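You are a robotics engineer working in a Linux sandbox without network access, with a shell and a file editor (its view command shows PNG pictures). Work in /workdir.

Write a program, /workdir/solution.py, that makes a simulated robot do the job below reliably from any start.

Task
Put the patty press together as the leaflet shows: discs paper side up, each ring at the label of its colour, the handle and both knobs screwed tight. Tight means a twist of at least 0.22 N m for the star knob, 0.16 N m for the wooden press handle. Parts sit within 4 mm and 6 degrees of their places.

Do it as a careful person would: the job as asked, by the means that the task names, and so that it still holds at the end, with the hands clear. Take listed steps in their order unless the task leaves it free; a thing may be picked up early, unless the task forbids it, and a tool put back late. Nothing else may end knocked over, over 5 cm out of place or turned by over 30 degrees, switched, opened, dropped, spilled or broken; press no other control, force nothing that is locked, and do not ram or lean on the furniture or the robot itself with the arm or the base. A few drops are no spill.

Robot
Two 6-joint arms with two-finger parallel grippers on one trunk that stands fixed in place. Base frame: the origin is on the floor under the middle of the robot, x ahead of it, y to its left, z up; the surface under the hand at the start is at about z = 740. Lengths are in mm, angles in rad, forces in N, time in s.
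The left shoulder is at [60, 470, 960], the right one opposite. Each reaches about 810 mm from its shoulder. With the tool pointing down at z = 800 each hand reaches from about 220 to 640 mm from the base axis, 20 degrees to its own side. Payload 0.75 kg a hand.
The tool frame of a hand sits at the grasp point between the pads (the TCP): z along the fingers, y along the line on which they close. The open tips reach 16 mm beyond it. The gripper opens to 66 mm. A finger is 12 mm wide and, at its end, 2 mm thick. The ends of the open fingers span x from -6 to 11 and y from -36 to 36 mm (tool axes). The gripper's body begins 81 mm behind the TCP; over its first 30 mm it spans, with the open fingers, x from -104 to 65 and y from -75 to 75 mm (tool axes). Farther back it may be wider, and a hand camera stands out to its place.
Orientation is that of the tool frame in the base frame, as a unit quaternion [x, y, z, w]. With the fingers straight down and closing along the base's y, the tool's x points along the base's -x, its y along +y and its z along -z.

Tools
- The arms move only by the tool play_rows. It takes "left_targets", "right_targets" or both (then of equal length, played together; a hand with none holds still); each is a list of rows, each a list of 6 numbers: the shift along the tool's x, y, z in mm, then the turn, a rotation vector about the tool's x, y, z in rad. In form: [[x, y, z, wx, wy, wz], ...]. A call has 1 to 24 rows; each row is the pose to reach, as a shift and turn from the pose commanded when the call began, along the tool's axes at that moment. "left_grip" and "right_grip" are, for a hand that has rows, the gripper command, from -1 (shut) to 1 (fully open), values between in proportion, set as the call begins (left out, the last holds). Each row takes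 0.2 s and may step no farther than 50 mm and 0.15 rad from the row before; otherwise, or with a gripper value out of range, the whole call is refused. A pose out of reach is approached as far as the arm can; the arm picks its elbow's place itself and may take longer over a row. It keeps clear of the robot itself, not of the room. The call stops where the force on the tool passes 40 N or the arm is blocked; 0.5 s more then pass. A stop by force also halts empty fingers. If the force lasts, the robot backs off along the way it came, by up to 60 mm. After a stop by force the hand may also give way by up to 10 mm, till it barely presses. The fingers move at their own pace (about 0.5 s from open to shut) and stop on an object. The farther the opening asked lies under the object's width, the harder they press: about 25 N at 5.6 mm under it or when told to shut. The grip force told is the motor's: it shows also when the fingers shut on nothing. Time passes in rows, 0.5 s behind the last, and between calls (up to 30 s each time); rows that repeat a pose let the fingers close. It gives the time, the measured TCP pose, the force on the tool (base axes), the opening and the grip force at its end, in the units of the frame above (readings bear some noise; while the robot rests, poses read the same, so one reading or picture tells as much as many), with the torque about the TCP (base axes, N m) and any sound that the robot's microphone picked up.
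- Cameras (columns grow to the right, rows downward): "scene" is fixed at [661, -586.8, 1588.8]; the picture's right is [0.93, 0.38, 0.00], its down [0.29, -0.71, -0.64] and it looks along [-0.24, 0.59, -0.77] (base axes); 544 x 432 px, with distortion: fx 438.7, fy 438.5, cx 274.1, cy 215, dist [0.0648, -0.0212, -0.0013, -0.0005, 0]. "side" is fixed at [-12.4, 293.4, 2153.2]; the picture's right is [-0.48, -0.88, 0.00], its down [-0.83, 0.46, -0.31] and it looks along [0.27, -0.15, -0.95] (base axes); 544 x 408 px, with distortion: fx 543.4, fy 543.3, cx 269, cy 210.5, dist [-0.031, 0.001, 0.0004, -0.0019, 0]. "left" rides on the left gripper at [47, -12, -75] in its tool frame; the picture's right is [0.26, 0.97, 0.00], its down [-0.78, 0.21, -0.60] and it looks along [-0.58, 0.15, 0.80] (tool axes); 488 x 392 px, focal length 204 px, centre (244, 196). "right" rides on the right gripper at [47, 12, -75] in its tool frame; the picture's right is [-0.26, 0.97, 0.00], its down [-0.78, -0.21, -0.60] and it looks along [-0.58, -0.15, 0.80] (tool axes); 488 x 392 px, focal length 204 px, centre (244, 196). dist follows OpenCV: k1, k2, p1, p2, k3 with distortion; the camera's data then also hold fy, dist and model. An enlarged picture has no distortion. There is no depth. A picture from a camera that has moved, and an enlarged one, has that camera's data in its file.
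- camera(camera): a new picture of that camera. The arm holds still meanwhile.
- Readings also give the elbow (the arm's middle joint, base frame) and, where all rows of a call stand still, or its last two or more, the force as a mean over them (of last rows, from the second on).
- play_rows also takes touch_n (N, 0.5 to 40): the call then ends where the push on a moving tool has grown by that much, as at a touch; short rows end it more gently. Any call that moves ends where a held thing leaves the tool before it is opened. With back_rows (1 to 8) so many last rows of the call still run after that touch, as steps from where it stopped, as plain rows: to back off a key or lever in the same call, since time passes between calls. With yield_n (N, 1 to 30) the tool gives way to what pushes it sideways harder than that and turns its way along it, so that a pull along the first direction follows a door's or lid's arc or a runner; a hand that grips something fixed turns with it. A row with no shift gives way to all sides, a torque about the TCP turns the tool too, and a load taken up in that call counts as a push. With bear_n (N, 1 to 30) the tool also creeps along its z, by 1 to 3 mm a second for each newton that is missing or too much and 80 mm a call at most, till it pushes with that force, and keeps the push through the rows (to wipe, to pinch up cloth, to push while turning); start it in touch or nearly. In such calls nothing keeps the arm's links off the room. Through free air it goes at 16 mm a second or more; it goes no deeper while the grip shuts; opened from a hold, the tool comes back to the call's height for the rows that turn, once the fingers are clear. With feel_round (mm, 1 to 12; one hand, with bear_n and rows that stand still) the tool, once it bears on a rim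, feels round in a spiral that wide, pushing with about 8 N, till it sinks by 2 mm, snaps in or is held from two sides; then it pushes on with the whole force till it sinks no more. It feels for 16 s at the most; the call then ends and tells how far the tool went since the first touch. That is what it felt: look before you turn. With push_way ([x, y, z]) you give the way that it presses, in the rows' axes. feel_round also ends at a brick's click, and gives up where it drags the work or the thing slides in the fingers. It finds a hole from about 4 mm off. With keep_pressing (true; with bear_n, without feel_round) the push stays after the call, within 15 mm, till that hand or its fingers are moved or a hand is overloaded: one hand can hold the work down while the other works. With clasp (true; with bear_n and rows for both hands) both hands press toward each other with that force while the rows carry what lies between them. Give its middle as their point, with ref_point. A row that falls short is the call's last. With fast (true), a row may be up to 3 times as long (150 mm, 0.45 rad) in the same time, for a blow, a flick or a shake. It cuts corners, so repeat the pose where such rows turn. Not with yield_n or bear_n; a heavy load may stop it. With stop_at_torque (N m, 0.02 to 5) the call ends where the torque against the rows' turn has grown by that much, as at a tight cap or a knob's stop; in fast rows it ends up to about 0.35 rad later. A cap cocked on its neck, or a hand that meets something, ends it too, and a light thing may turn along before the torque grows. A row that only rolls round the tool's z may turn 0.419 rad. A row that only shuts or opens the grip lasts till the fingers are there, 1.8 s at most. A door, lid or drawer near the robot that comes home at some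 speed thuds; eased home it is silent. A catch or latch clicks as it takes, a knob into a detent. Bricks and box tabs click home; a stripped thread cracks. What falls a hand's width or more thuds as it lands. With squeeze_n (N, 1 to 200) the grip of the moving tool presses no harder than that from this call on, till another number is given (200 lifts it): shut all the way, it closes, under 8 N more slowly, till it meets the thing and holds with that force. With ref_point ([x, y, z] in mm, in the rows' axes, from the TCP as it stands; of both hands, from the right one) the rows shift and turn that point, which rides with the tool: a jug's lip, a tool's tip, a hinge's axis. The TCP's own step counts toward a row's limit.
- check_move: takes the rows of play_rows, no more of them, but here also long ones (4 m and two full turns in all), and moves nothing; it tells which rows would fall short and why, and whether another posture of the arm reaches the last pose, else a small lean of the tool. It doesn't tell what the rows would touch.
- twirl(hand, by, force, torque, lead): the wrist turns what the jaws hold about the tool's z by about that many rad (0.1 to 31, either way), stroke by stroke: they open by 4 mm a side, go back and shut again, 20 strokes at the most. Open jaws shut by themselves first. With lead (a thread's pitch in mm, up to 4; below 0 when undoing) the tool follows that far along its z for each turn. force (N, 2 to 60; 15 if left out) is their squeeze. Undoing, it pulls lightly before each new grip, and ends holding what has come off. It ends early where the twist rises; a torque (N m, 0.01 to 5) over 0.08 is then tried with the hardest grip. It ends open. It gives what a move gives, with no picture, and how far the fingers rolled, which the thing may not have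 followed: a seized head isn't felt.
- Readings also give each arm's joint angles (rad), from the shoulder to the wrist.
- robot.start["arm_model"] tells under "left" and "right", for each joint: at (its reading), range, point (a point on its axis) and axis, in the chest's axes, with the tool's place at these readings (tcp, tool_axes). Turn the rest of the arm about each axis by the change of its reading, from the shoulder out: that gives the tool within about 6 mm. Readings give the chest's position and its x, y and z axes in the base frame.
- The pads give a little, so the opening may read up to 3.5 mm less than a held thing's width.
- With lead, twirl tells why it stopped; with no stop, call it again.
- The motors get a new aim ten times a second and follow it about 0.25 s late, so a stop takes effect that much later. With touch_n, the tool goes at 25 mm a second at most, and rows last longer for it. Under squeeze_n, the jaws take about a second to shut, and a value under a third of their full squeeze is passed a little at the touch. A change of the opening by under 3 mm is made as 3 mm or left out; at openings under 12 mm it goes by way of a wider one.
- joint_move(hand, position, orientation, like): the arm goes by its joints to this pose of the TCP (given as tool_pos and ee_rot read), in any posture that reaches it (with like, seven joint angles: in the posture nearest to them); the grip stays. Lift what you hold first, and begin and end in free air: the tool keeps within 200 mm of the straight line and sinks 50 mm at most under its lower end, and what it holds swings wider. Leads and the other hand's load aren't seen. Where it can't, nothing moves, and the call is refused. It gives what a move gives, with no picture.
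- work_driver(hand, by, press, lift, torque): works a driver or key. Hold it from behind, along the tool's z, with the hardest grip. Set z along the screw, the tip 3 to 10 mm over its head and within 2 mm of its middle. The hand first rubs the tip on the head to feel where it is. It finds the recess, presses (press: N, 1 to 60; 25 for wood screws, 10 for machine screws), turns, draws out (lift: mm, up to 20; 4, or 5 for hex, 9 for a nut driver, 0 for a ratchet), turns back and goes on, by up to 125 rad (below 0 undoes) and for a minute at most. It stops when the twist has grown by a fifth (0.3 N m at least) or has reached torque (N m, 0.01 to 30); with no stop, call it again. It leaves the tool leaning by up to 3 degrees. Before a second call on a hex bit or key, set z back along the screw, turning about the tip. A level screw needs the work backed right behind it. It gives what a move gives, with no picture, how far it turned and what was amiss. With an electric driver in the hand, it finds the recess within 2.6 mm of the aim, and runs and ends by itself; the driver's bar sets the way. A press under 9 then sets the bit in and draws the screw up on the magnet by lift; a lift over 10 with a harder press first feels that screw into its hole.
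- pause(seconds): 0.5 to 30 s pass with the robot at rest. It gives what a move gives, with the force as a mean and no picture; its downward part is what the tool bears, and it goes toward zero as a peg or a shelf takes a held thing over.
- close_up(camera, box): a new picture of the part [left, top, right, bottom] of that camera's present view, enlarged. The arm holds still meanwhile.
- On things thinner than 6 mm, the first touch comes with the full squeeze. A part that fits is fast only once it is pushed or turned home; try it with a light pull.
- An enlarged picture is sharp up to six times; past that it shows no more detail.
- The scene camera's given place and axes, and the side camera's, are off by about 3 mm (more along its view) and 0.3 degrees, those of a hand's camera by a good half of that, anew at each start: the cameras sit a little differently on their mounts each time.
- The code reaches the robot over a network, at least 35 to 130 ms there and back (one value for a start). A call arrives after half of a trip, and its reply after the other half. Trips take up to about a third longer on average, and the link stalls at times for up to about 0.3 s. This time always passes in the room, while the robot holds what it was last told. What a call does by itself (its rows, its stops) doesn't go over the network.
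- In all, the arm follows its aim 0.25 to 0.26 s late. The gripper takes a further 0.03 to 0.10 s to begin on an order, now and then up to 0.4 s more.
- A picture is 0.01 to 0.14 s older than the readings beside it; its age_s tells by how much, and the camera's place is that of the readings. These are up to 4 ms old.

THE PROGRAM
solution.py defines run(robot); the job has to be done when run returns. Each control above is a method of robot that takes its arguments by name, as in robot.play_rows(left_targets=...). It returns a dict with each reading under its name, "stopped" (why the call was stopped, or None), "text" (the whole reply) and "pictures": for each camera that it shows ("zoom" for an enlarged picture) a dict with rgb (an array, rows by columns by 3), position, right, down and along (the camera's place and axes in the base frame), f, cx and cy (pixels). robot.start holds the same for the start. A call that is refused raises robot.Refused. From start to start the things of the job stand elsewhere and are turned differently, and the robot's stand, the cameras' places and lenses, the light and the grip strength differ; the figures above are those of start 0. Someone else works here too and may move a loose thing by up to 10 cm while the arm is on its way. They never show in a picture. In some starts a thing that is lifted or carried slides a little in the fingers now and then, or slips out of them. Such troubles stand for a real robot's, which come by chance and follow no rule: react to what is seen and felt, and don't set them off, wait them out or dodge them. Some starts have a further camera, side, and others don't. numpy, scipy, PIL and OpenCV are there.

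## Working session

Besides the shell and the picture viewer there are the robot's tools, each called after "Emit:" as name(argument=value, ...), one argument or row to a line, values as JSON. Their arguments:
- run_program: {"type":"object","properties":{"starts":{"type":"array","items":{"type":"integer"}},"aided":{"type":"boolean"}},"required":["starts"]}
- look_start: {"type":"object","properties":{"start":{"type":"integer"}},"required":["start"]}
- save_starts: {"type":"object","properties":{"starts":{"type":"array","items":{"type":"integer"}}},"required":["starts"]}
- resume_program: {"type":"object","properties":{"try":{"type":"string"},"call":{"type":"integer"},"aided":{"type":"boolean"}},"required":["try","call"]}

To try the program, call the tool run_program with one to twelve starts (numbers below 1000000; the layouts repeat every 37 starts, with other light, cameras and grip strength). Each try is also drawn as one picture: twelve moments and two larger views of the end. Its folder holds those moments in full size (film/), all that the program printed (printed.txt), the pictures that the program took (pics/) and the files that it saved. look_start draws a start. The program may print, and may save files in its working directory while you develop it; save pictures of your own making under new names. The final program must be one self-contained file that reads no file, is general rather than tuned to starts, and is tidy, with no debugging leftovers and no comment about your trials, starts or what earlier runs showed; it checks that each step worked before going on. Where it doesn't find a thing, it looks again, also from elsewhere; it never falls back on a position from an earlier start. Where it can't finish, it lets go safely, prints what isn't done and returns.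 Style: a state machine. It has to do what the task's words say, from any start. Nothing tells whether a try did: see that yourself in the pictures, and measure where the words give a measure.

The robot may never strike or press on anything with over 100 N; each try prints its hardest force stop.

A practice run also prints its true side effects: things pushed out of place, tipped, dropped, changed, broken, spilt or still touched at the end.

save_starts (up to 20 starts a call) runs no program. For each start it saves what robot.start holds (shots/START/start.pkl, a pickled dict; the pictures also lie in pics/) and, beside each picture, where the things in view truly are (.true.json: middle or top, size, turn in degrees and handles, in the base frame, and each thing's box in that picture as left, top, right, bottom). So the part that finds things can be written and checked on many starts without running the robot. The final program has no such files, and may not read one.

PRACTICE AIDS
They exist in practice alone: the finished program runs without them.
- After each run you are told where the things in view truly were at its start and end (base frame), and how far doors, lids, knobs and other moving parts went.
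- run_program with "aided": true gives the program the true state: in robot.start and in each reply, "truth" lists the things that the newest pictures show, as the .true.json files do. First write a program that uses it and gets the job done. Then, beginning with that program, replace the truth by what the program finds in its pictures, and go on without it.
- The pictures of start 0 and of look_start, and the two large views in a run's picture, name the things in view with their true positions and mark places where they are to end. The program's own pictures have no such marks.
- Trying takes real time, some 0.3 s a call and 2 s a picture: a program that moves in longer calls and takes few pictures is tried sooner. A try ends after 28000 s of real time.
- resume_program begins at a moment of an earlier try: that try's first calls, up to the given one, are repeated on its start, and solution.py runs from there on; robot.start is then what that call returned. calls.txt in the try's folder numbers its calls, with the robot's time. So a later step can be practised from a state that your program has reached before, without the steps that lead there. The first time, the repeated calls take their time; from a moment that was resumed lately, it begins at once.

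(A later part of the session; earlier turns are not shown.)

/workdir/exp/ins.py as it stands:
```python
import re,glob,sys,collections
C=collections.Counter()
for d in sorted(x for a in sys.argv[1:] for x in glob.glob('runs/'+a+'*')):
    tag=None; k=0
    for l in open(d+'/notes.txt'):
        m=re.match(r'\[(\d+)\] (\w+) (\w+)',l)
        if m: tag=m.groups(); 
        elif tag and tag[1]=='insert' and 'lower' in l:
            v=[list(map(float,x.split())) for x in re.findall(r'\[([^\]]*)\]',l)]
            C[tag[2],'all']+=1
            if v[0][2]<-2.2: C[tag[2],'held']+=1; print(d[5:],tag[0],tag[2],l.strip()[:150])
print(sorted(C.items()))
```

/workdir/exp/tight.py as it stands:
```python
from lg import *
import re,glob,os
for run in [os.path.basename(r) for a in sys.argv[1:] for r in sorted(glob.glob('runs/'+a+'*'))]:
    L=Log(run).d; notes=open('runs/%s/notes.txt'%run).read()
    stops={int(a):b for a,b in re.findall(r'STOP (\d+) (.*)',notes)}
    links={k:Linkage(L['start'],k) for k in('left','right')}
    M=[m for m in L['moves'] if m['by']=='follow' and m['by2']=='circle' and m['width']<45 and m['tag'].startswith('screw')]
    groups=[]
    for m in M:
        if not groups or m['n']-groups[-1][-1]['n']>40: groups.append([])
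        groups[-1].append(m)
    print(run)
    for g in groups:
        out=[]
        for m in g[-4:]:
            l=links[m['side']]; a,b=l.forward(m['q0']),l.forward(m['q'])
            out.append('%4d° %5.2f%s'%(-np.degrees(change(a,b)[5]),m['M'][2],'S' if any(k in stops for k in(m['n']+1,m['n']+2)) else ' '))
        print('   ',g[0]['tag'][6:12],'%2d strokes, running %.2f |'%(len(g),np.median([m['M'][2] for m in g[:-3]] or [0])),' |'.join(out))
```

Emit:
run_program(
  starts=[29,30,31,26,52,49,65,61,58,57,64,53],
)

```text
start 29: the program ran to its end; ended at 1252 s after 1005 calls; force stops 0; side effects: none; picture: runs/033_start29/film.png
truly, at the start (base frame, mm): patty press base middle [503.0, -79.0, 797.0], turned -80.0 degrees; lifter disc middle [385.0, 184.0, 744.0], turned -19.0 degrees; red mould ring middle [605.0, 282.0, 753.0], turned 92.0 degrees; press follower middle [679.0, 266.0, 758.0], turned 87.0 degrees; lifter disc middle [373.0, 270.0, 744.0], turned 109.0 degrees; yellow mould ring middle [529.0, 154.0, 753.0], turned -61.0 degrees; press follower middle [434.0, 353.0, 758.0], turned -112.0 degrees; lifter disc middle [345.0, 355.0, 744.0], turned -148.0 degrees; green mould ring middle [476.0, 249.0, 753.0], turned -81.0 degrees; press follower middle [759.0, 249.0, 758.0], turned 162.0 degrees; press bar middle [367.0, -37.0, 752.0], turned -97.0 degrees; stop sleeve middle [450.0, -442.0, 763.0], turned -49.0 degrees; press spring middle [642.0, -316.0, 755.0], turned 143.0 degrees; stop sleeve middle [458.0, -288.0, 763.0], turned -59.0 degrees; press spring middle [654.0, -405.0, 755.0], turned -38.0 degrees; star knob middle [395.0, -313.0, 752.0], turned -79.0 degrees
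truly, at the end (base frame, mm): patty press base middle [503.0, -79.0, 797.0], turned -80.0 degrees; lifter disc middle [497.0, -1.0, 758.0], turned -20.0 degrees; red mould ring middle [498.0, 0.0, 767.0], turned 137.0 degrees; press follower middle [512.0, -76.0, 781.0], turned 71.0 degrees; lifter disc middle [511.0, -78.0, 758.0], turned -11.0 degrees; yellow mould ring middle [511.0, -77.0, 767.0], turned -106.0 degrees; press follower middle [498.0, 0.0, 781.0], turned 83.0 degrees; lifter disc middle [523.0, -154.0, 758.0], turned -14.0 degrees; green mould ring middle [524.0, -153.0, 767.0], turned 39.0 degrees; press follower middle [760.0, 248.0, 758.0], turned 162.0 degrees; press bar middle [366.0, -37.0, 752.0], turned -97.0 degrees; stop sleeve middle [450.0, -442.0, 763.0], turned -49.0 degrees; press spring middle [642.0, -316.0, 755.0], turned 143.0 degrees; stop sleeve middle [458.0, -288.0, 763.0], turned -59.0 degrees; press spring middle [654.0, -405.0, 755.0], turned -38.0 degrees; star knob middle [395.0, -313.0, 752.0], turned -79.0 degrees
grasp (green ring): the green ring isn't seen where it should be
carry (follower at the green label): there is no clear way for the left hand
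Not done: follower at the green label, sleeve on the red side's post, sleeve on the green side's post, bar, handle, spring on the red side's post, spring on the green side's post, knob on the red side's post, knob on the green side's post
calls 1005 cpu 219 done 8

start 30: the program ran to its end; ended at 3400 s after 2978 calls; force stops 0; side effects: none; picture: runs/033_start30/film.png
truly, at the start (base frame, mm): patty press base middle [597.0, -47.0, 797.0], turned -100.0 degrees; lifter disc middle [470.0, 155.0, 744.0], turned 83.0 degrees; red mould ring middle [597.0, 361.0, 753.0], turned -88.0 degrees; press follower middle [633.0, 175.0, 758.0], turned -92.0 degrees; lifter disc middle [413.0, 269.0, 744.0], turned 82.0 degrees; yellow mould ring middle [555.0, 181.0, 753.0], turned -99.0 degrees; press follower middle [745.0, 239.0, 758.0], turned -55.0 degrees; lifter disc middle [426.0, 351.0, 744.0], turned -95.0 degrees; green mould ring middle [554.0, 275.0, 753.0], turned -101.0 degrees; press follower middle [678.0, 327.0, 758.0], turned -179.0 degrees; press bar middle [422.0, -73.0, 752.0], turned -93.0 degrees; stop sleeve middle [475.0, -141.0, 763.0], turned 88.0 degrees; press spring middle [561.0, -316.0, 755.0], turned -50.0 degrees; stop sleeve middle [609.0, -251.0, 763.0], turned -46.0 degrees; press spring middle [493.0, -233.0, 755.0], turned -117.0 degrees; star knob middle [476.0, -297.0, 752.0], turned -70.0 degrees
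truly, at the end (base frame, mm): patty press base middle [597.0, -47.0, 797.0], turned -100.0 degrees; lifter disc middle [591.0, -126.0, 758.0], turned -37.0 degrees; red mould ring middle [618.0, 28.0, 767.0], turned -57.0 degrees; press follower middle [618.0, 28.0, 781.0], turned -47.0 degrees; lifter disc middle [618.0, 29.0, 758.0], turned -21.0 degrees; yellow mould ring middle [603.0, -49.0, 767.0], turned -83.0 degrees; press follower middle [590.0, -127.0, 781.0], turned -70.0 degrees; lifter disc middle [604.0, -48.0, 758.0], turned -140.0 degrees; green mould ring middle [590.0, -127.0, 767.0], turned 169.0 degrees; press follower middle [603.0, -49.0, 781.0], turned -165.0 degrees; press bar middle [603.0, -49.0, 812.0], turned -100.0 degrees; stop sleeve middle [627.0, 87.0, 777.0], turned 74.0 degrees; press spring middle [627.0, 86.0, 827.0], turned -68.0 degrees; stop sleeve middle [581.0, -183.0, 777.0], turned -61.0 degrees; press spring middle [581.0, -183.0, 827.0], turned -116.0 degrees; star knob middle [581.0, -183.0, 854.0], turned -96.0 degrees
grasp (sleeve on the red side's post): the fingers don't get down beside the sleeve
The press is put together.
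calls 2978 cpu 257 done 17

start 31: the program ran to its end; ended at 2582 s after 2322 calls; force stops 0; side effects: none; picture: runs/033_start31/film.png
truly, at the start (base frame, mm): patty press base middle [540.0, -29.0, 797.0], turned -79.0 degrees; lifter disc middle [342.0, 189.0, 744.0], turned -152.0 degrees; red mould ring middle [533.0, 421.0, 753.0], turned -101.0 degrees; press follower middle [657.0, 281.0, 758.0], turned -28.0 degrees; lifter disc middle [352.0, 301.0, 744.0], turned -176.0 degrees; yellow mould ring middle [495.0, 225.0, 753.0], turned -90.0 degrees; press follower middle [571.0, 258.0, 758.0], turned 93.0 degrees; lifter disc middle [401.0, 398.0, 744.0], turned -99.0 degrees; green mould ring middle [447.0, 314.0, 753.0], turned 25.0 degrees; press follower middle [652.0, 387.0, 758.0], turned -56.0 degrees; press bar middle [423.0, 42.0, 752.0], turned -88.0 degrees; stop sleeve middle [404.0, -151.0, 763.0], turned -110.0 degrees; press spring middle [323.0, -104.0, 755.0], turned -25.0 degrees; stop sleeve middle [540.0, -431.0, 763.0], turned -52.0 degrees; press spring middle [414.0, -374.0, 755.0], turned -35.0 degrees; star knob middle [447.0, -253.0, 752.0], turned -14.0 degrees
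truly, at the end (base frame, mm): patty press base middle [539.0, -29.0, 797.0], turned -79.0 degrees; lifter disc middle [547.0, -27.0, 758.0], turned 100.0 degrees; red mould ring middle [532.0, 50.0, 767.0], turned -176.0 degrees; press follower middle [563.0, -103.0, 781.0], turned -43.0 degrees; lifter disc middle [562.0, -104.0, 758.0], turned 95.0 degrees; yellow mould ring middle [547.0, -28.0, 767.0], turned -165.0 degrees; press follower middle [532.0, 50.0, 781.0], turned -178.0 degrees; lifter disc middle [532.0, 49.0, 758.0], turned 51.0 degrees; green mould ring middle [562.0, -104.0, 767.0], turned -80.0 degrees; press follower middle [548.0, -28.0, 781.0], turned -131.0 degrees; press bar middle [547.0, -28.0, 812.0], turned -79.0 degrees; stop sleeve middle [521.0, 107.0, 777.0], turned -126.0 degrees; press spring middle [522.0, 107.0, 827.0], turned 5.0 degrees; stop sleeve middle [574.0, -162.0, 777.0], turned -54.0 degrees; press spring middle [573.0, -162.0, 827.0], turned -79.0 degrees; star knob middle [573.0, -162.0, 854.0], turned 38.0 degrees
The press is put together.
calls 2322 cpu 156 done 17

start 26: the program ran to its end; ended at 2625 s after 2111 calls; force stops 0; side effects: none; picture: runs/033_start26/film.png
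truly, at the start (base frame, mm): patty press base middle [479.0, 3.0, 797.0], turned -94.0 degrees; lifter disc middle [372.0, 182.0, 744.0], turned -61.0 degrees; red mould ring middle [480.0, 411.0, 753.0], turned 91.0 degrees; press follower middle [585.0, -57.0, 758.0], turned 5.0 degrees; lifter disc middle [387.0, 300.0, 744.0], turned -159.0 degrees; yellow mould ring middle [587.0, 151.0, 753.0], turned -83.0 degrees; press follower middle [641.0, 272.0, 758.0], turned -69.0 degrees; lifter disc middle [389.0, 405.0, 744.0], turned 136.0 degrees; green mould ring middle [489.0, 321.0, 753.0], turned -119.0 degrees; press follower middle [601.0, 391.0, 758.0], turned -105.0 degrees; press bar middle [368.0, -47.0, 752.0], turned 91.0 degrees; stop sleeve middle [559.0, -232.0, 763.0], turned 25.0 degrees; press spring middle [698.0, -339.0, 755.0], turned -100.0 degrees; stop sleeve middle [683.0, -386.0, 763.0], turned -80.0 degrees; press spring middle [447.0, -364.0, 755.0], turned -10.0 degrees; star knob middle [436.0, -199.0, 752.0], turned 4.0 degrees
truly, at the end (base frame, mm): patty press base middle [477.0, 3.0, 797.0], turned -93.0 degrees; lifter disc middle [485.0, 3.0, 758.0], turned -31.0 degrees; red mould ring middle [489.0, 81.0, 767.0], turned 166.0 degrees; press follower middle [481.0, -75.0, 781.0], turned -84.0 degrees; lifter disc middle [489.0, 81.0, 758.0], turned 67.0 degrees; yellow mould ring middle [485.0, 3.0, 767.0], turned -54.0 degrees; press follower middle [485.0, 2.0, 781.0], turned -25.0 degrees; lifter disc middle [480.0, -75.0, 758.0], turned 1.0 degrees; green mould ring middle [480.0, -75.0, 767.0], turned -73.0 degrees; press follower middle [490.0, 81.0, 781.0], turned -164.0 degrees; press bar middle [485.0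, 2.0, 812.0], turned 87.0 degrees; stop sleeve middle [493.0, 140.0, 777.0], turned 58.0 degrees; press spring middle [477.0, -134.0, 827.0], turned -49.0 degrees; stop sleeve middle [477.0, -134.0, 777.0], turned -33.0 degrees; press spring middle [493.0, 139.0, 827.0], turned 63.0 degrees; star knob middle [477.0, -134.0, 854.0], turned -29.0 degrees
grasp (knob on the red side's post): the knob isn't seen where it should be
The press is put together.
calls 2111 cpu 151 done 17

start 52: the program ran to its end; ended at 2644 s after 2279 calls; force stops 0; side effects: none; picture: runs/033_start52/film.png
truly, at the start (base frame, mm): patty press base middle [479.0, -221.0, 797.0], turned -76.0 degrees; lifter disc middle [372.0, 145.0, 744.0], turned -96.0 degrees; red mould ring middle [446.0, 302.0, 753.0], turned -140.0 degrees; press follower middle [413.0, 63.0, 758.0], turned 77.0 degrees; lifter disc middle [355.0, 215.0, 744.0], turned -90.0 degrees; yellow mould ring middle [500.0, 68.0, 753.0], turned -79.0 degrees; press follower middle [608.0, 316.0, 758.0], turned 105.0 degrees; lifter disc middle [285.0, 239.0, 744.0], turned 165.0 degrees; green mould ring middle [445.0, 215.0, 753.0], turned -90.0 degrees; press follower middle [552.0, 213.0, 758.0], turned -50.0 degrees; press bar middle [327.0, -56.0, 752.0], turned -86.0 degrees; stop sleeve middle [546.0, -487.0, 763.0], turned 109.0 degrees; press spring middle [452.0, -501.0, 755.0], turned -88.0 degrees; stop sleeve middle [497.0, -437.0, 763.0], turned 153.0 degrees; press spring middle [384.0, -457.0, 755.0], turned 161.0 degrees; star knob middle [355.0, -325.0, 752.0], turned 118.0 degrees
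truly, at the end (base frame, mm): patty press base middle [477.0, -221.0, 797.0], turned -75.0 degrees; lifter disc middle [466.0, -144.0, 758.0], turned -51.0 degrees; red mould ring middle [466.0, -144.0, 767.0], turned -49.0 degrees; press follower middle [466.0, -143.0, 781.0], turned -179.0 degrees; lifter disc middle [505.0, -294.0, 758.0], turned 65.0 degrees; yellow mould ring middle [484.0, -219.0, 767.0], turned -49.0 degrees; press follower middle [484.0, -219.0, 781.0], turned 4.0 degrees; lifter disc middle [485.0, -219.0, 758.0], turned -87.0 degrees; green mould ring middle [505.0, -295.0, 767.0], turned -157.0 degrees; press follower middle [505.0, -295.0, 781.0], turned -124.0 degrees; press bar middle [485.0, -219.0, 812.0], turned -75.0 degrees; stop sleeve middle [451.0, -87.0, 777.0], turned -176.0 degrees; press spring middle [451.0, -86.0, 827.0], turned -42.0 degrees; stop sleeve middle [520.0, -352.0, 777.0], turned -162.0 degrees; press spring middle [519.0, -352.0, 827.0], turned 160.0 degrees; star knob middle [451.0, -86.0, 854.0], turned 46.0 degrees
set_down (disc at the green label): the spot for the disc isn't free
carry (follower at the yellow label): stopped in row 4 (right hand): the held thing left the tool; the commanded pose is now the measured one
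The press is put together.
calls 2279 cpu 199 done 17

start 49: the program ran to its end; ended at 2693 s after 2230 calls; force stops 0; side effects: none; picture: runs/033_start49/film.png
truly, at the start (base frame, mm): patty press base middle [506.0, -23.0, 797.0], turned -92.0 degrees; lifter disc middle [384.0, 206.0, 744.0], turned -61.0 degrees; red mould ring middle [497.0, 392.0, 753.0], turned -89.0 degrees; press follower middle [584.0, 224.0, 758.0], turned -161.0 degrees; lifter disc middle [418.0, 348.0, 744.0], turned 4.0 degrees; yellow mould ring middle [492.0, 215.0, 753.0], turned -79.0 degrees; press follower middle [755.0, 334.0, 758.0], turned -154.0 degrees; lifter disc middle [355.0, 433.0, 744.0], turned -83.0 degrees; green mould ring middle [574.0, 347.0, 753.0], turned -92.0 degrees; press follower middle [654.0, 324.0, 758.0], turned 179.0 degrees; press bar middle [409.0, -2.0, 752.0], turned -88.0 degrees; stop sleeve middle [446.0, -225.0, 763.0], turned -172.0 degrees; press spring middle [348.0, 10.0, 755.0], turned 101.0 degrees; stop sleeve middle [603.0, -37.0, 763.0], turned 75.0 degrees; press spring middle [432.0, -288.0, 755.0], turned 90.0 degrees; star knob middle [342.0, -125.0, 752.0], turned 95.0 degrees
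truly, at the end (base frame, mm): patty press base middle [504.0, -20.0, 797.0], turned -90.0 degrees; lifter disc middle [513.0, 57.0, 758.0], turned -166.0 degrees; red mould ring middle [513.0, 56.0, 767.0], turned 47.0 degrees; press follower middle [513.0, 55.0, 781.0], turned -71.0 degrees; lifter disc middle [512.0, -20.0, 758.0], turned -130.0 degrees; yellow mould ring middle [512.0, -20.0, 767.0], turned -48.0 degrees; press follower middle [513.0, -97.0, 781.0], turned -166.0 degrees; lifter disc middle [512.0, -98.0, 758.0], turned 113.0 degrees; green mould ring middle [512.0, -97.0, 767.0], turned 118.0 degrees; press follower middle [513.0, -20.0, 781.0], turned -180.0 degrees; press bar middle [512.0, -21.0, 812.0], turned -91.0 degrees; stop sleeve middle [514.0, 117.0, 777.0], turned -123.0 degrees; press spring middle [514.0, 116.0, 827.0], turned 101.0 degrees; stop sleeve middle [511.0, -157.0, 777.0], turned 167.0 degrees; press spring middle [512.0, -157.0, 827.0], turned 108.0 degrees; star knob middle [513.0, 117.0, 854.0], turned 130.0 degrees
grasp (red ring): the red ring isn't seen where it should be
The press is put together.
calls 2230 cpu 171 done 17

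start 65: the program ran to its end; ended at 3110 s after 2725 calls; force stops 0; side effects: none; picture: runs/033_start65/film.png
truly, at the start (base frame, mm): patty press base middle [559.0, -24.0, 797.0], turned -91.0 degrees; lifter disc middle [380.0, 200.0, 744.0], turned -150.0 degrees; red mould ring middle [471.0, 409.0, 753.0], turned -94.0 degrees; press follower middle [582.0, 327.0, 758.0], turned -91.0 degrees; lifter disc middle [381.0, 303.0, 744.0], turned 33.0 degrees; yellow mould ring middle [468.0, 206.0, 753.0], turned -80.0 degrees; press follower middle [585.0, 218.0, 758.0], turned 147.0 degrees; lifter disc middle [348.0, 386.0, 744.0], turned -114.0 degrees; green mould ring middle [487.0, 318.0, 753.0], turned -111.0 degrees; press follower middle [665.0, 334.0, 758.0], turned 165.0 degrees; press bar middle [443.0, -15.0, 752.0], turned 79.0 degrees; stop sleeve middle [592.0, -248.0, 763.0], turned -127.0 degrees; press spring middle [454.0, -400.0, 755.0], turned 65.0 degrees; stop sleeve middle [429.0, -214.0, 763.0], turned -104.0 degrees; press spring middle [338.0, -378.0, 755.0], turned -167.0 degrees; star knob middle [345.0, -275.0, 752.0], turned -141.0 degrees
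truly, at the end (base frame, mm): patty press base middle [559.0, -24.0, 797.0], turned -91.0 degrees; lifter disc middle [567.0, -24.0, 758.0], turned 104.0 degrees; red mould ring middle [568.0, 55.0, 767.0], turned 56.0 degrees; press follower middle [567.0, 54.0, 781.0], turned -151.0 degrees; lifter disc middle [568.0, 54.0, 758.0], turned -58.0 degrees; yellow mould ring middle [567.0, -24.0, 767.0], turned 176.0 degrees; press follower middle [567.0, -24.0, 781.0], turned -153.0 degrees; lifter disc middle [565.0, -103.0, 758.0], turned 155.0 degrees; green mould ring middle [566.0, -103.0, 767.0], turned -156.0 degrees; press follower middle [566.0, -102.0, 781.0], turned -45.0 degrees; press bar middle [568.0, -25.0, 812.0], turned 89.0 degrees; stop sleeve middle [565.0, -161.0, 777.0], turned -110.0 degrees; press spring middle [570.0, 112.0, 827.0], turned 139.0 degrees; stop sleeve middle [571.0, 113.0, 777.0], turned -103.0 degrees; press spring middle [565.0, -161.0, 827.0], turned -78.0 degrees; star knob middle [564.0, -161.0, 854.0], turned 149.0 degrees
The press is put together.
calls 2725 cpu 173 done 17

start 61: the program ran to its end; ended at 2294 s after 2008 calls; force stops 0; side effects: none; picture: runs/033_start61/film.png
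truly, at the start (base frame, mm): patty press base middle [460.0, -81.0, 797.0], turned -92.0 degrees; lifter disc middle [326.0, 168.0, 744.0], turned -164.0 degrees; red mould ring middle [476.0, 373.0, 753.0], turned 164.0 degrees; press follower middle [654.0, 194.0, 758.0], turned -154.0 degrees; lifter disc middle [306.0, 262.0, 744.0], turned 30.0 degrees; yellow mould ring middle [435.0, 145.0, 753.0], turned 105.0 degrees; press follower middle [578.0, 291.0, 758.0], turned 147.0 degrees; lifter disc middle [377.0, 346.0, 744.0], turned 58.0 degrees; green mould ring middle [486.0, 249.0, 753.0], turned -85.0 degrees; press follower middle [672.0, 365.0, 758.0], turned -43.0 degrees; press bar middle [364.0, -67.0, 752.0], turned -91.0 degrees; stop sleeve middle [344.0, -442.0, 763.0], turned 74.0 degrees; press spring middle [548.0, -75.0, 755.0], turned -84.0 degrees; stop sleeve middle [535.0, -381.0, 763.0], turned 156.0 degrees; press spring middle [299.0, -203.0, 755.0], turned -24.0 degrees; star knob middle [286.0, -113.0, 752.0], turned -90.0 degrees
truly, at the end (base frame, mm): patty press base middle [458.0, -78.0, 797.0], turned -91.0 degrees; lifter disc middle [466.0, 0.0, 758.0], turned -149.0 degrees; red mould ring middle [467.0, 0.0, 767.0], turned 119.0 degrees; press follower middle [465.0, -157.0, 781.0], turned 163.0 degrees; lifter disc middle [464.0, -156.0, 758.0], turned -72.0 degrees; yellow mould ring middle [466.0, -78.0, 767.0], turned 31.0 degrees; press follower middle [468.0, 0.0, 781.0], turned -107.0 degrees; lifter disc middle [465.0, -78.0, 758.0], turned -91.0 degrees; green mould ring middle [464.0, -156.0, 767.0], turned 157.0 degrees; press follower middle [466.0, -79.0, 781.0], turned -117.0 degrees; press bar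 middle [466.0, -78.0, 812.0], turned -91.0 degrees; stop sleeve middle [465.0, -215.0, 777.0], turned 122.0 degrees; press spring middle [468.0, 58.0, 827.0], turned -20.0 degrees; stop sleeve middle [468.0, 59.0, 777.0], turned -113.0 degrees; press spring middle [464.0, -215.0, 827.0], turned 18.0 degrees; star knob middle [467.0, 59.0, 854.0], turned -30.0 degrees
The press is put together.
calls 2008 cpu 148 done 17

start 58: the program ran to its end; ended at 3316 s after 2865 calls; force stops 0; side effects: none; picture: runs/033_start58/film.png
truly, at the start (base frame, mm): patty press base middle [568.0, -100.0, 797.0], turned -84.0 degrees; lifter disc middle [434.0, 25.0, 744.0], turned 156.0 degrees; red mould ring middle [620.0, 301.0, 753.0], turned -89.0 degrees; press follower middle [723.0, 237.0, 758.0], turned -25.0 degrees; lifter disc middle [398.0, 342.0, 744.0], turned -150.0 degrees; yellow mould ring middle [622.0, 181.0, 753.0], turned -107.0 degrees; press follower middle [728.0, 327.0, 758.0], turned -76.0 degrees; lifter disc middle [477.0, 351.0, 744.0], turned -1.0 degrees; green mould ring middle [534.0, 257.0, 753.0], turned -84.0 degrees; press follower middle [452.0, 205.0, 758.0], turned 66.0 degrees; press bar middle [401.0, -289.0, 752.0], turned 94.0 degrees; stop sleeve middle [653.0, -343.0, 763.0], turned 1.0 degrees; press spring middle [650.0, -393.0, 755.0], turned -69.0 degrees; stop sleeve middle [719.0, -439.0, 763.0], turned 58.0 degrees; press spring middle [505.0, -485.0, 755.0], turned 94.0 degrees; star knob middle [517.0, -324.0, 752.0], turned 37.0 degrees
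truly, at the end (base frame, mm): patty press base middle [567.0, -99.0, 797.0], turned -84.0 degrees; lifter disc middle [567.0, -20.0, 758.0], turned 111.0 degrees; red mould ring middle [567.0, -20.0, 767.0], turned -149.0 degrees; press follower middle [583.0, -178.0, 781.0], turned 111.0 degrees; lifter disc middle [582.0, -176.0, 758.0], turned 120.0 degrees; yellow mould ring middle [574.0, -99.0, 767.0], turned -138.0 degrees; press follower middle [573.0, -100.0, 781.0], turned 132.0 degrees; lifter disc middle [575.0, -99.0, 758.0], turned -46.0 degrees; green mould ring middle [583.0, -177.0, 767.0], turned 155.0 degrees; press follower middle [568.0, -19.0, 781.0], turned -7.0 degrees; press bar middle [575.0, -99.0, 812.0], turned -84.0 degrees; stop sleeve middle [588.0, -235.0, 777.0], turned 45.0 degrees; press spring middle [562.0, 38.0, 827.0], turned -104.0 degrees; stop sleeve middle [561.0, 38.0, 777.0], turned 55.0 degrees; press spring middle [589.0, -235.0, 827.0], turned 105.0 degrees; star knob middle [588.0, -235.0, 854.0], turned 22.0 degrees
The press is put together.
calls 2865 cpu 199 done 17

start 57: the program ran to its end; ended at 2502 s after 2187 calls; force stops 0; side effects: none; picture: runs/033_start57/film.png
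truly, at the start (base frame, mm): patty press base middle [496.0, -90.0, 797.0], turned -88.0 degrees; lifter disc middle [333.0, 148.0, 744.0], turned 85.0 degrees; red mould ring middle [524.0, 296.0, 753.0], turned -94.0 degrees; press follower middle [521.0, 215.0, 758.0], turned -87.0 degrees; lifter disc middle [330.0, 261.0, 744.0], turned 165.0 degrees; yellow mould ring middle [445.0, 152.0, 753.0], turned -97.0 degrees; press follower middle [607.0, 316.0, 758.0], turned -131.0 degrees; lifter disc middle [317.0, 364.0, 744.0], turned -87.0 degrees; green mould ring middle [444.0, 231.0, 753.0], turned -3.0 degrees; press follower middle [580.0, 411.0, 758.0], turned 129.0 degrees; press bar middle [340.0, -50.0, 752.0], turned -90.0 degrees; stop sleeve middle [388.0, -173.0, 763.0], turned -30.0 degrees; press spring middle [716.0, -347.0, 755.0], turned -53.0 degrees; stop sleeve middle [311.0, -308.0, 763.0], turned -178.0 degrees; press spring middle [439.0, -437.0, 755.0], turned -119.0 degrees; star knob middle [490.0, -300.0, 752.0], turned -34.0 degrees
truly, at the end (base frame, mm): patty press base middle [495.0, -88.0, 797.0], turned -87.0 degrees; lifter disc middle [499.0, -10.0, 758.0], turned 86.0 degrees; red mould ring middle [499.0, -11.0, 767.0], turned -63.0 degrees; press follower middle [500.0, -11.0, 781.0], turned -117.0 degrees; lifter disc middle [503.0, -88.0, 758.0], turned -120.0 degrees; yellow mould ring middle [503.0, -87.0, 767.0], turned -7.0 degrees; press follower middle [507.0, -165.0, 781.0], turned 81.0 degrees; lifter disc middle [505.0, -165.0, 758.0], turned 80.0 degrees; green mould ring middle [506.0, -166.0, 767.0], turned -137.0 degrees; press follower middle [503.0, -86.0, 781.0], turned 69.0 degrees; press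 bar middle [503.0, -88.0, 812.0], turned -88.0 degrees; stop sleeve middle [497.0, 50.0, 777.0], turned 120.0 degrees; press spring middle [498.0, 49.0, 827.0], turned -44.0 degrees; stop sleeve middle [509.0, -224.0, 777.0], turned -163.0 degrees; press spring middle [509.0, -224.0, 827.0], turned -116.0 degrees; star knob middle [509.0, -224.0, 854.0], turned -75.0 degrees
The press is put together.
calls 2187 cpu 173 done 17

start 64: the program ran to its end; ended at 3180 s after 2591 calls; force stops 0; side effects: none; picture: runs/033_start64/film.png
truly, at the start (base frame, mm): patty press base middle [508.0, -61.0, 797.0], turned -93.0 degrees; lifter disc middle [347.0, 189.0, 744.0], turned 96.0 degrees; red mould ring middle [481.0, 353.0, 753.0], turned -72.0 degrees; press follower middle [546.0, 152.0, 758.0], turned -91.0 degrees; lifter disc middle [309.0, 264.0, 744.0], turned -178.0 degrees; yellow mould ring middle [462.0, 167.0, 753.0], turned -87.0 degrees; press follower middle [627.0, 225.0, 758.0], turned 79.0 degrees; lifter disc middle [362.0, 357.0, 744.0], turned -143.0 degrees; green mould ring middle [475.0, 261.0, 753.0], turned -94.0 degrees; press follower middle [581.0, 362.0, 758.0], turned -35.0 degrees; press bar middle [380.0, -31.0, 752.0], turned -94.0 degrees; stop sleeve middle [397.0, -218.0, 763.0], turned 146.0 degrees; press spring middle [375.0, -421.0, 755.0], turned -156.0 degrees; stop sleeve middle [486.0, -270.0, 763.0], turned 88.0 degrees; press spring middle [447.0, -481.0, 755.0], turned 178.0 degrees; star knob middle [428.0, -282.0, 752.0], turned 19.0 degrees
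truly, at the end (base frame, mm): patty press base middle [508.0, -61.0, 797.0], turned -93.0 degrees; lifter disc middle [515.0, -62.0, 758.0], turned 51.0 degrees; red mould ring middle [520.0, 16.0, 767.0], turned 78.0 degrees; press follower middle [515.0, -62.0, 781.0], turned -77.0 degrees; lifter disc middle [520.0, 16.0, 758.0], turned 93.0 degrees; yellow mould ring middle [515.0, -62.0, 767.0], turned -162.0 degrees; press follower middle [509.0, -141.0, 781.0], turned 66.0 degrees; lifter disc middle [510.0, -140.0, 758.0], turned 52.0 degrees; green mould ring middle [510.0, -141.0, 767.0], turned 102.0 degrees; press follower middle [520.0, 16.0, 781.0], turned -110.0 degrees; press bar middle [515.0, -62.0, 812.0], turned -94.0 degrees; stop sleeve middle [523.0, 75.0, 777.0], turned 164.0 degrees; press spring middle [508.0, -199.0, 827.0], turned -144.0 degrees; press spring middle [524.0, 75.0, 827.0], turned -107.0 degrees; star knob middle [524.0, 75.0, 854.0], turned 8.0 degrees; star knob middle [507.0, -199.0, 854.0], turned -13.0 degrees
The press is put together.
calls 2591 cpu 264 done 17

start 53: the program ran to its end; ended at 2219 s after 1868 calls; force stops 0; side effects: none; picture: runs/033_start53/film.png
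truly, at the start (base frame, mm): patty press base middle [396.0, -47.0, 797.0], turned 98.0 degrees; lifter disc middle [351.0, 169.0, 744.0], turned -81.0 degrees; red mould ring middle [529.0, 358.0, 753.0], turned -102.0 degrees; press follower middle [523.0, -63.0, 758.0], turned -103.0 degrees; lifter disc middle [456.0, 271.0, 744.0], turned -166.0 degrees; yellow mould ring middle [514.0, 182.0, 753.0], turned -91.0 degrees; press follower middle [528.0, 101.0, 758.0], turned -102.0 degrees; lifter disc middle [425.0, 363.0, 744.0], turned -157.0 degrees; green mould ring middle [658.0, 259.0, 753.0], turned 97.0 degrees; press follower middle [307.0, 251.0, 758.0], turned -81.0 degrees; press bar middle [293.0, -105.0, 752.0], turned -89.0 degrees; stop sleeve middle [511.0, -213.0, 763.0], turned -166.0 degrees; press spring middle [542.0, -121.0, 755.0], turned -151.0 degrees; stop sleeve middle [355.0, -373.0, 763.0], turned 138.0 degrees; press spring middle [376.0, -424.0, 755.0], turned 39.0 degrees; star knob middle [314.0, -300.0, 752.0], turned 28.0 degrees
truly, at the end (base frame, mm): patty press base middle [396.0, -47.0, 797.0], turned 98.0 degrees; lifter disc middle [399.0, -126.0, 758.0], turned -7.0 degrees; red mould ring middle [398.0, -125.0, 767.0], turned 123.0 degrees; press follower middle [398.0, -126.0, 781.0], turned 123.0 degrees; lifter disc middle [378.0, 29.0, 758.0], turned -121.0 degrees; yellow mould ring middle [389.0, -48.0, 767.0], turned -121.0 degrees; press follower middle [378.0, 29.0, 781.0], turned 17.0 degrees; lifter disc middle [388.0, -48.0, 758.0], turned 99.0 degrees; green mould ring middle [378.0, 29.0, 767.0], turned 172.0 degrees; press follower middle [389.0, -49.0, 781.0], turned 85.0 degrees; press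 bar middle [388.0, -49.0, 812.0], turned -82.0 degrees; stop sleeve middle [370.0, 88.0, 777.0], turned -166.0 degrees; press spring middle [370.0, 88.0, 827.0], turned -154.0 degrees; stop sleeve middle [407.0, -183.0, 777.0], turned 167.0 degrees; press spring middle [407.0, -183.0, 827.0], turned 70.0 degrees; star knob middle [370.0, 88.0, 854.0], turned -44.0 degrees
grasp (disc at the red label): the disc isn't seen where it should be
The press is put together.
calls 1868 cpu 129 done 17
```

```bash
cd /workdir; grep -n "^\[" runs/033_start29/notes.txt | tail -22 | cut -c1-110; awk '/grasp follower/{n++} n>=4' runs/033_start29/notes.txt | cut -c1-170 | head -90
```

```text
326:[767] verify follower at  t=843 cpu=94 real=864
331:[769] choose follower at  t=843 cpu=94 real=865
333:[769] approach follower at  t=843 cpu=96 real=868
335:[776] grasp follower at  t=866 cpu=99 real=883
342:[797] carry follower at  t=884 cpu=99 real=895
347:[802] insert follower at  t=893 cpu=99 real=905
355:[828] verify follower at  t=913 cpu=100 real=927
360:[830] choose follower at  t=913 cpu=100 real=928
362:[830] approach follower at  t=913 cpu=101 real=931
364:[835] choose follower at  t=929 cpu=104 real=942
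366:[835] approach follower at  t=929 cpu=105 real=944
368:[839] grasp follower at  t=936 cpu=108 real=950
375:[859] carry follower at  t=954 cpu=108 real=963
377:[859] recover follower at  t=954 cpu=108 real=963
378:[860] carry follower at  t=955 cpu=108 real=964
379:[863] set_down follower at  t=958 cpu=108 real=967
388:[886] choose follower at  t=978 cpu=111 real=989
389:[886] search follower at  t=978 cpu=112 real=991
428:[945] choose follower at  t=1110 cpu=169 real=1132
429:[945] search follower at  t=1110 cpu=170 real=1134
453:[1003] choose follower at  t=1242 cpu=218 real=1263
454:[1003] finish follower at  t=1242 cpu=219 real=1264
```

```bash
cd /workdir && ./py exp/tight.py 033; ./py exp/ins.py 033; grep -c . runs/033_start*/notes.txt; grep -n "SOUND\|Traceback" runs/033_start*/notes.txt | cut -c1-200
```

```text
033_start26
    handle 26 strokes, running 0.16 |   65°  0.35  |  64°  0.31  |  64°  0.36  |  64°  0.30 
    knob o 16 strokes, running 0.07 |   65°  0.12  |  63°  0.35  |   7° -0.01S |   2° -0.03S
    knob o 13 strokes, running 0.07 |   65°  0.06  |  64°  0.09  |  26°  0.00S |   2°  0.03S
033_start29
033_start30
    handle 21 strokes, running 0.27 |   66°  0.28  |  64°  0.25  |  64°  0.49  |  64°  0.53 
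    knob o 37 strokes, running 0.29 |   59°  0.35  |  59°  0.41  |  31°  0.52S |   5°  0.39S
    knob o 22 strokes, running 0.18 |   65°  0.09  |  65°  0.13  |  37° -0.19S |   6° -0.09S
033_start31
    handle 21 strokes, running 0.23 |   65°  0.31  |  64°  0.23  |  59° -0.12S |  13°  0.06S
    knob o 20 strokes, running 0.29 |  122°  0.30  |  68°  0.10  |  42° -0.06S |   1°  0.02S
    knob o 20 strokes, running 0.28 |  119°  0.28  |  64°  0.03  |  44° -0.22S |   5°  0.02S
033_start49
    handle 19 strokes, running 0.17 |   64°  0.09  |  64°  0.25  |  26° -0.07S |   2°  0.07S
    knob o 20 strokes, running 0.15 |  119°  0.16  |  65°  0.02  |  54° -0.20S |   5° -0.09S
    knob o 22 strokes, running 0.09 |   65°  0.01  |  62°  0.35  |   3°  0.02S |   2°  0.07S
033_start52
    handle 13 strokes, running 0.06 |   64°  0.08  |  65°  0.04  |  30° -0.03S |   6° -0.05S
    knob o 16 strokes, running 0.06 |   64°  0.05  |  64°  0.08  |  23°  0.03S |   2° -0.04S
    knob o 16 strokes, running 0.09 |   65°  0.04  |  64°  0.25  |   7° -0.02S |   2° -0.07S
033_start53
    handle 13 strokes, running 0.04 |   64°  0.06  |  64°  0.23  |  19° -0.04S |  17° -0.03S
    knob o 21 strokes, running 0.07 |   64°  0.09  |  64°  0.03  |  24° -0.07S |   3° -0.05S
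    knob o 16 strokes, running 0.11 |   64°  0.09  |  65°  0.10  |  23° -0.05S |   2° -0.06S
033_start57
    handle 14 strokes, running 0.13 |   64°  0.02  | 119°  0.16  |  61°  0.40  |  13°  0.08S
    knob o 21 strokes, running 0.28 |   64°  0.03  |  64°  0.37  |   5°  0.21S |   1°  0.42S
    knob o 15 strokes, running 0.06 |   64°  0.10  |  64°  0.05  |  58° -0.04S |   3° -0.03S
033_start58
    handle 21 strokes, running 0.17 |   65°  0.13  |  65°  0.18  |  64°  0.58  |  16°  0.02S
    knob o 38 strokes, running 0.17 |   63°  0.19  |  63°  0.19  |  35°  0.08S |   0°  0.03S
    knob o 20 strokes, running 0.20 |   66°  0.12  | 116°  0.21  |  49°  0.15S |   6°  0.21S
033_start61
    handle 12 strokes, running 0.12 |  134°  0.11  | 134°  0.11  |  96°  0.00S |   3°  0.10S
    knob o 21 strokes, running 0.11 |   64°  0.05  |  64°  0.07  |  24°  0.03S |   4°  0.01S
    knob o 13 strokes, running 0.07 |   65°  0.10  |  64°  0.09  |  44°  0.03S |   1°  0.03S
033_start64
    handle 16 strokes, running 0.19 |   65°  0.04  |  65°  0.07  |  63°  0.51  |  63°  0.50 
    knob o 37 strokes, running 0.18 |   58°  0.19  |  58°  0.28  |  16° -0.30S |  10°  0.00S
    knob o 13 strokes, running 0.06 |   65°  0.04  |  64°  0.15  |  11° -0.02S |   3° -0.01S
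033_start65
    handle 29 strokes, running 0.21 |   58°  0.38  |  58°  0.44  |  58°  0.36  |  58°  0.46 
    knob o 36 strokes, running 0.18 |   61°  0.11  |  61°  0.21  |  59°  0.22S |   2° -0.02S
    knob o 21 strokes, running 0.18 |   64°  0.07  |  64°  0.12  |  43°  0.00S |   2°  0.29S
033_start26 1469 spring lower 11 calls [-0.3 -1.3 -4.4  0.1 -0.2 -0.5] [135.6   0.2  99.4] 0.7 0.8 0.6 0.5 0.6 1.0 1.6 1.7 1.4
[(('bar', 'all'), 22), (('disc', 'all'), 36), (('follower', 'all'), 105), (('green', 'all'), 24), (('handle', 'all'), 11), (('knob', 'all'), 22), (('red', 'all'), 24), (('sleeve', 'all'), 44), (('spring', 'all'), 45), (('spring', 'held'), 1), (('yellow', 'all'), 24)]
runs/033_start26/notes.txt:1019
runs/033_start29/notes.txt:454
runs/033_start30/notes.txt:1368
runs/033_start31/notes.txt:1078
runs/033_start49/notes.txt:1067
runs/033_start52/notes.txt:1104
runs/033_start53/notes.txt:909
runs/033_start57/notes.txt:1037
runs/033_start58/notes.txt:1298
runs/033_start61/notes.txt:949
runs/033_start64/notes.txt:1203
runs/033_start65/notes.txt:1282
```

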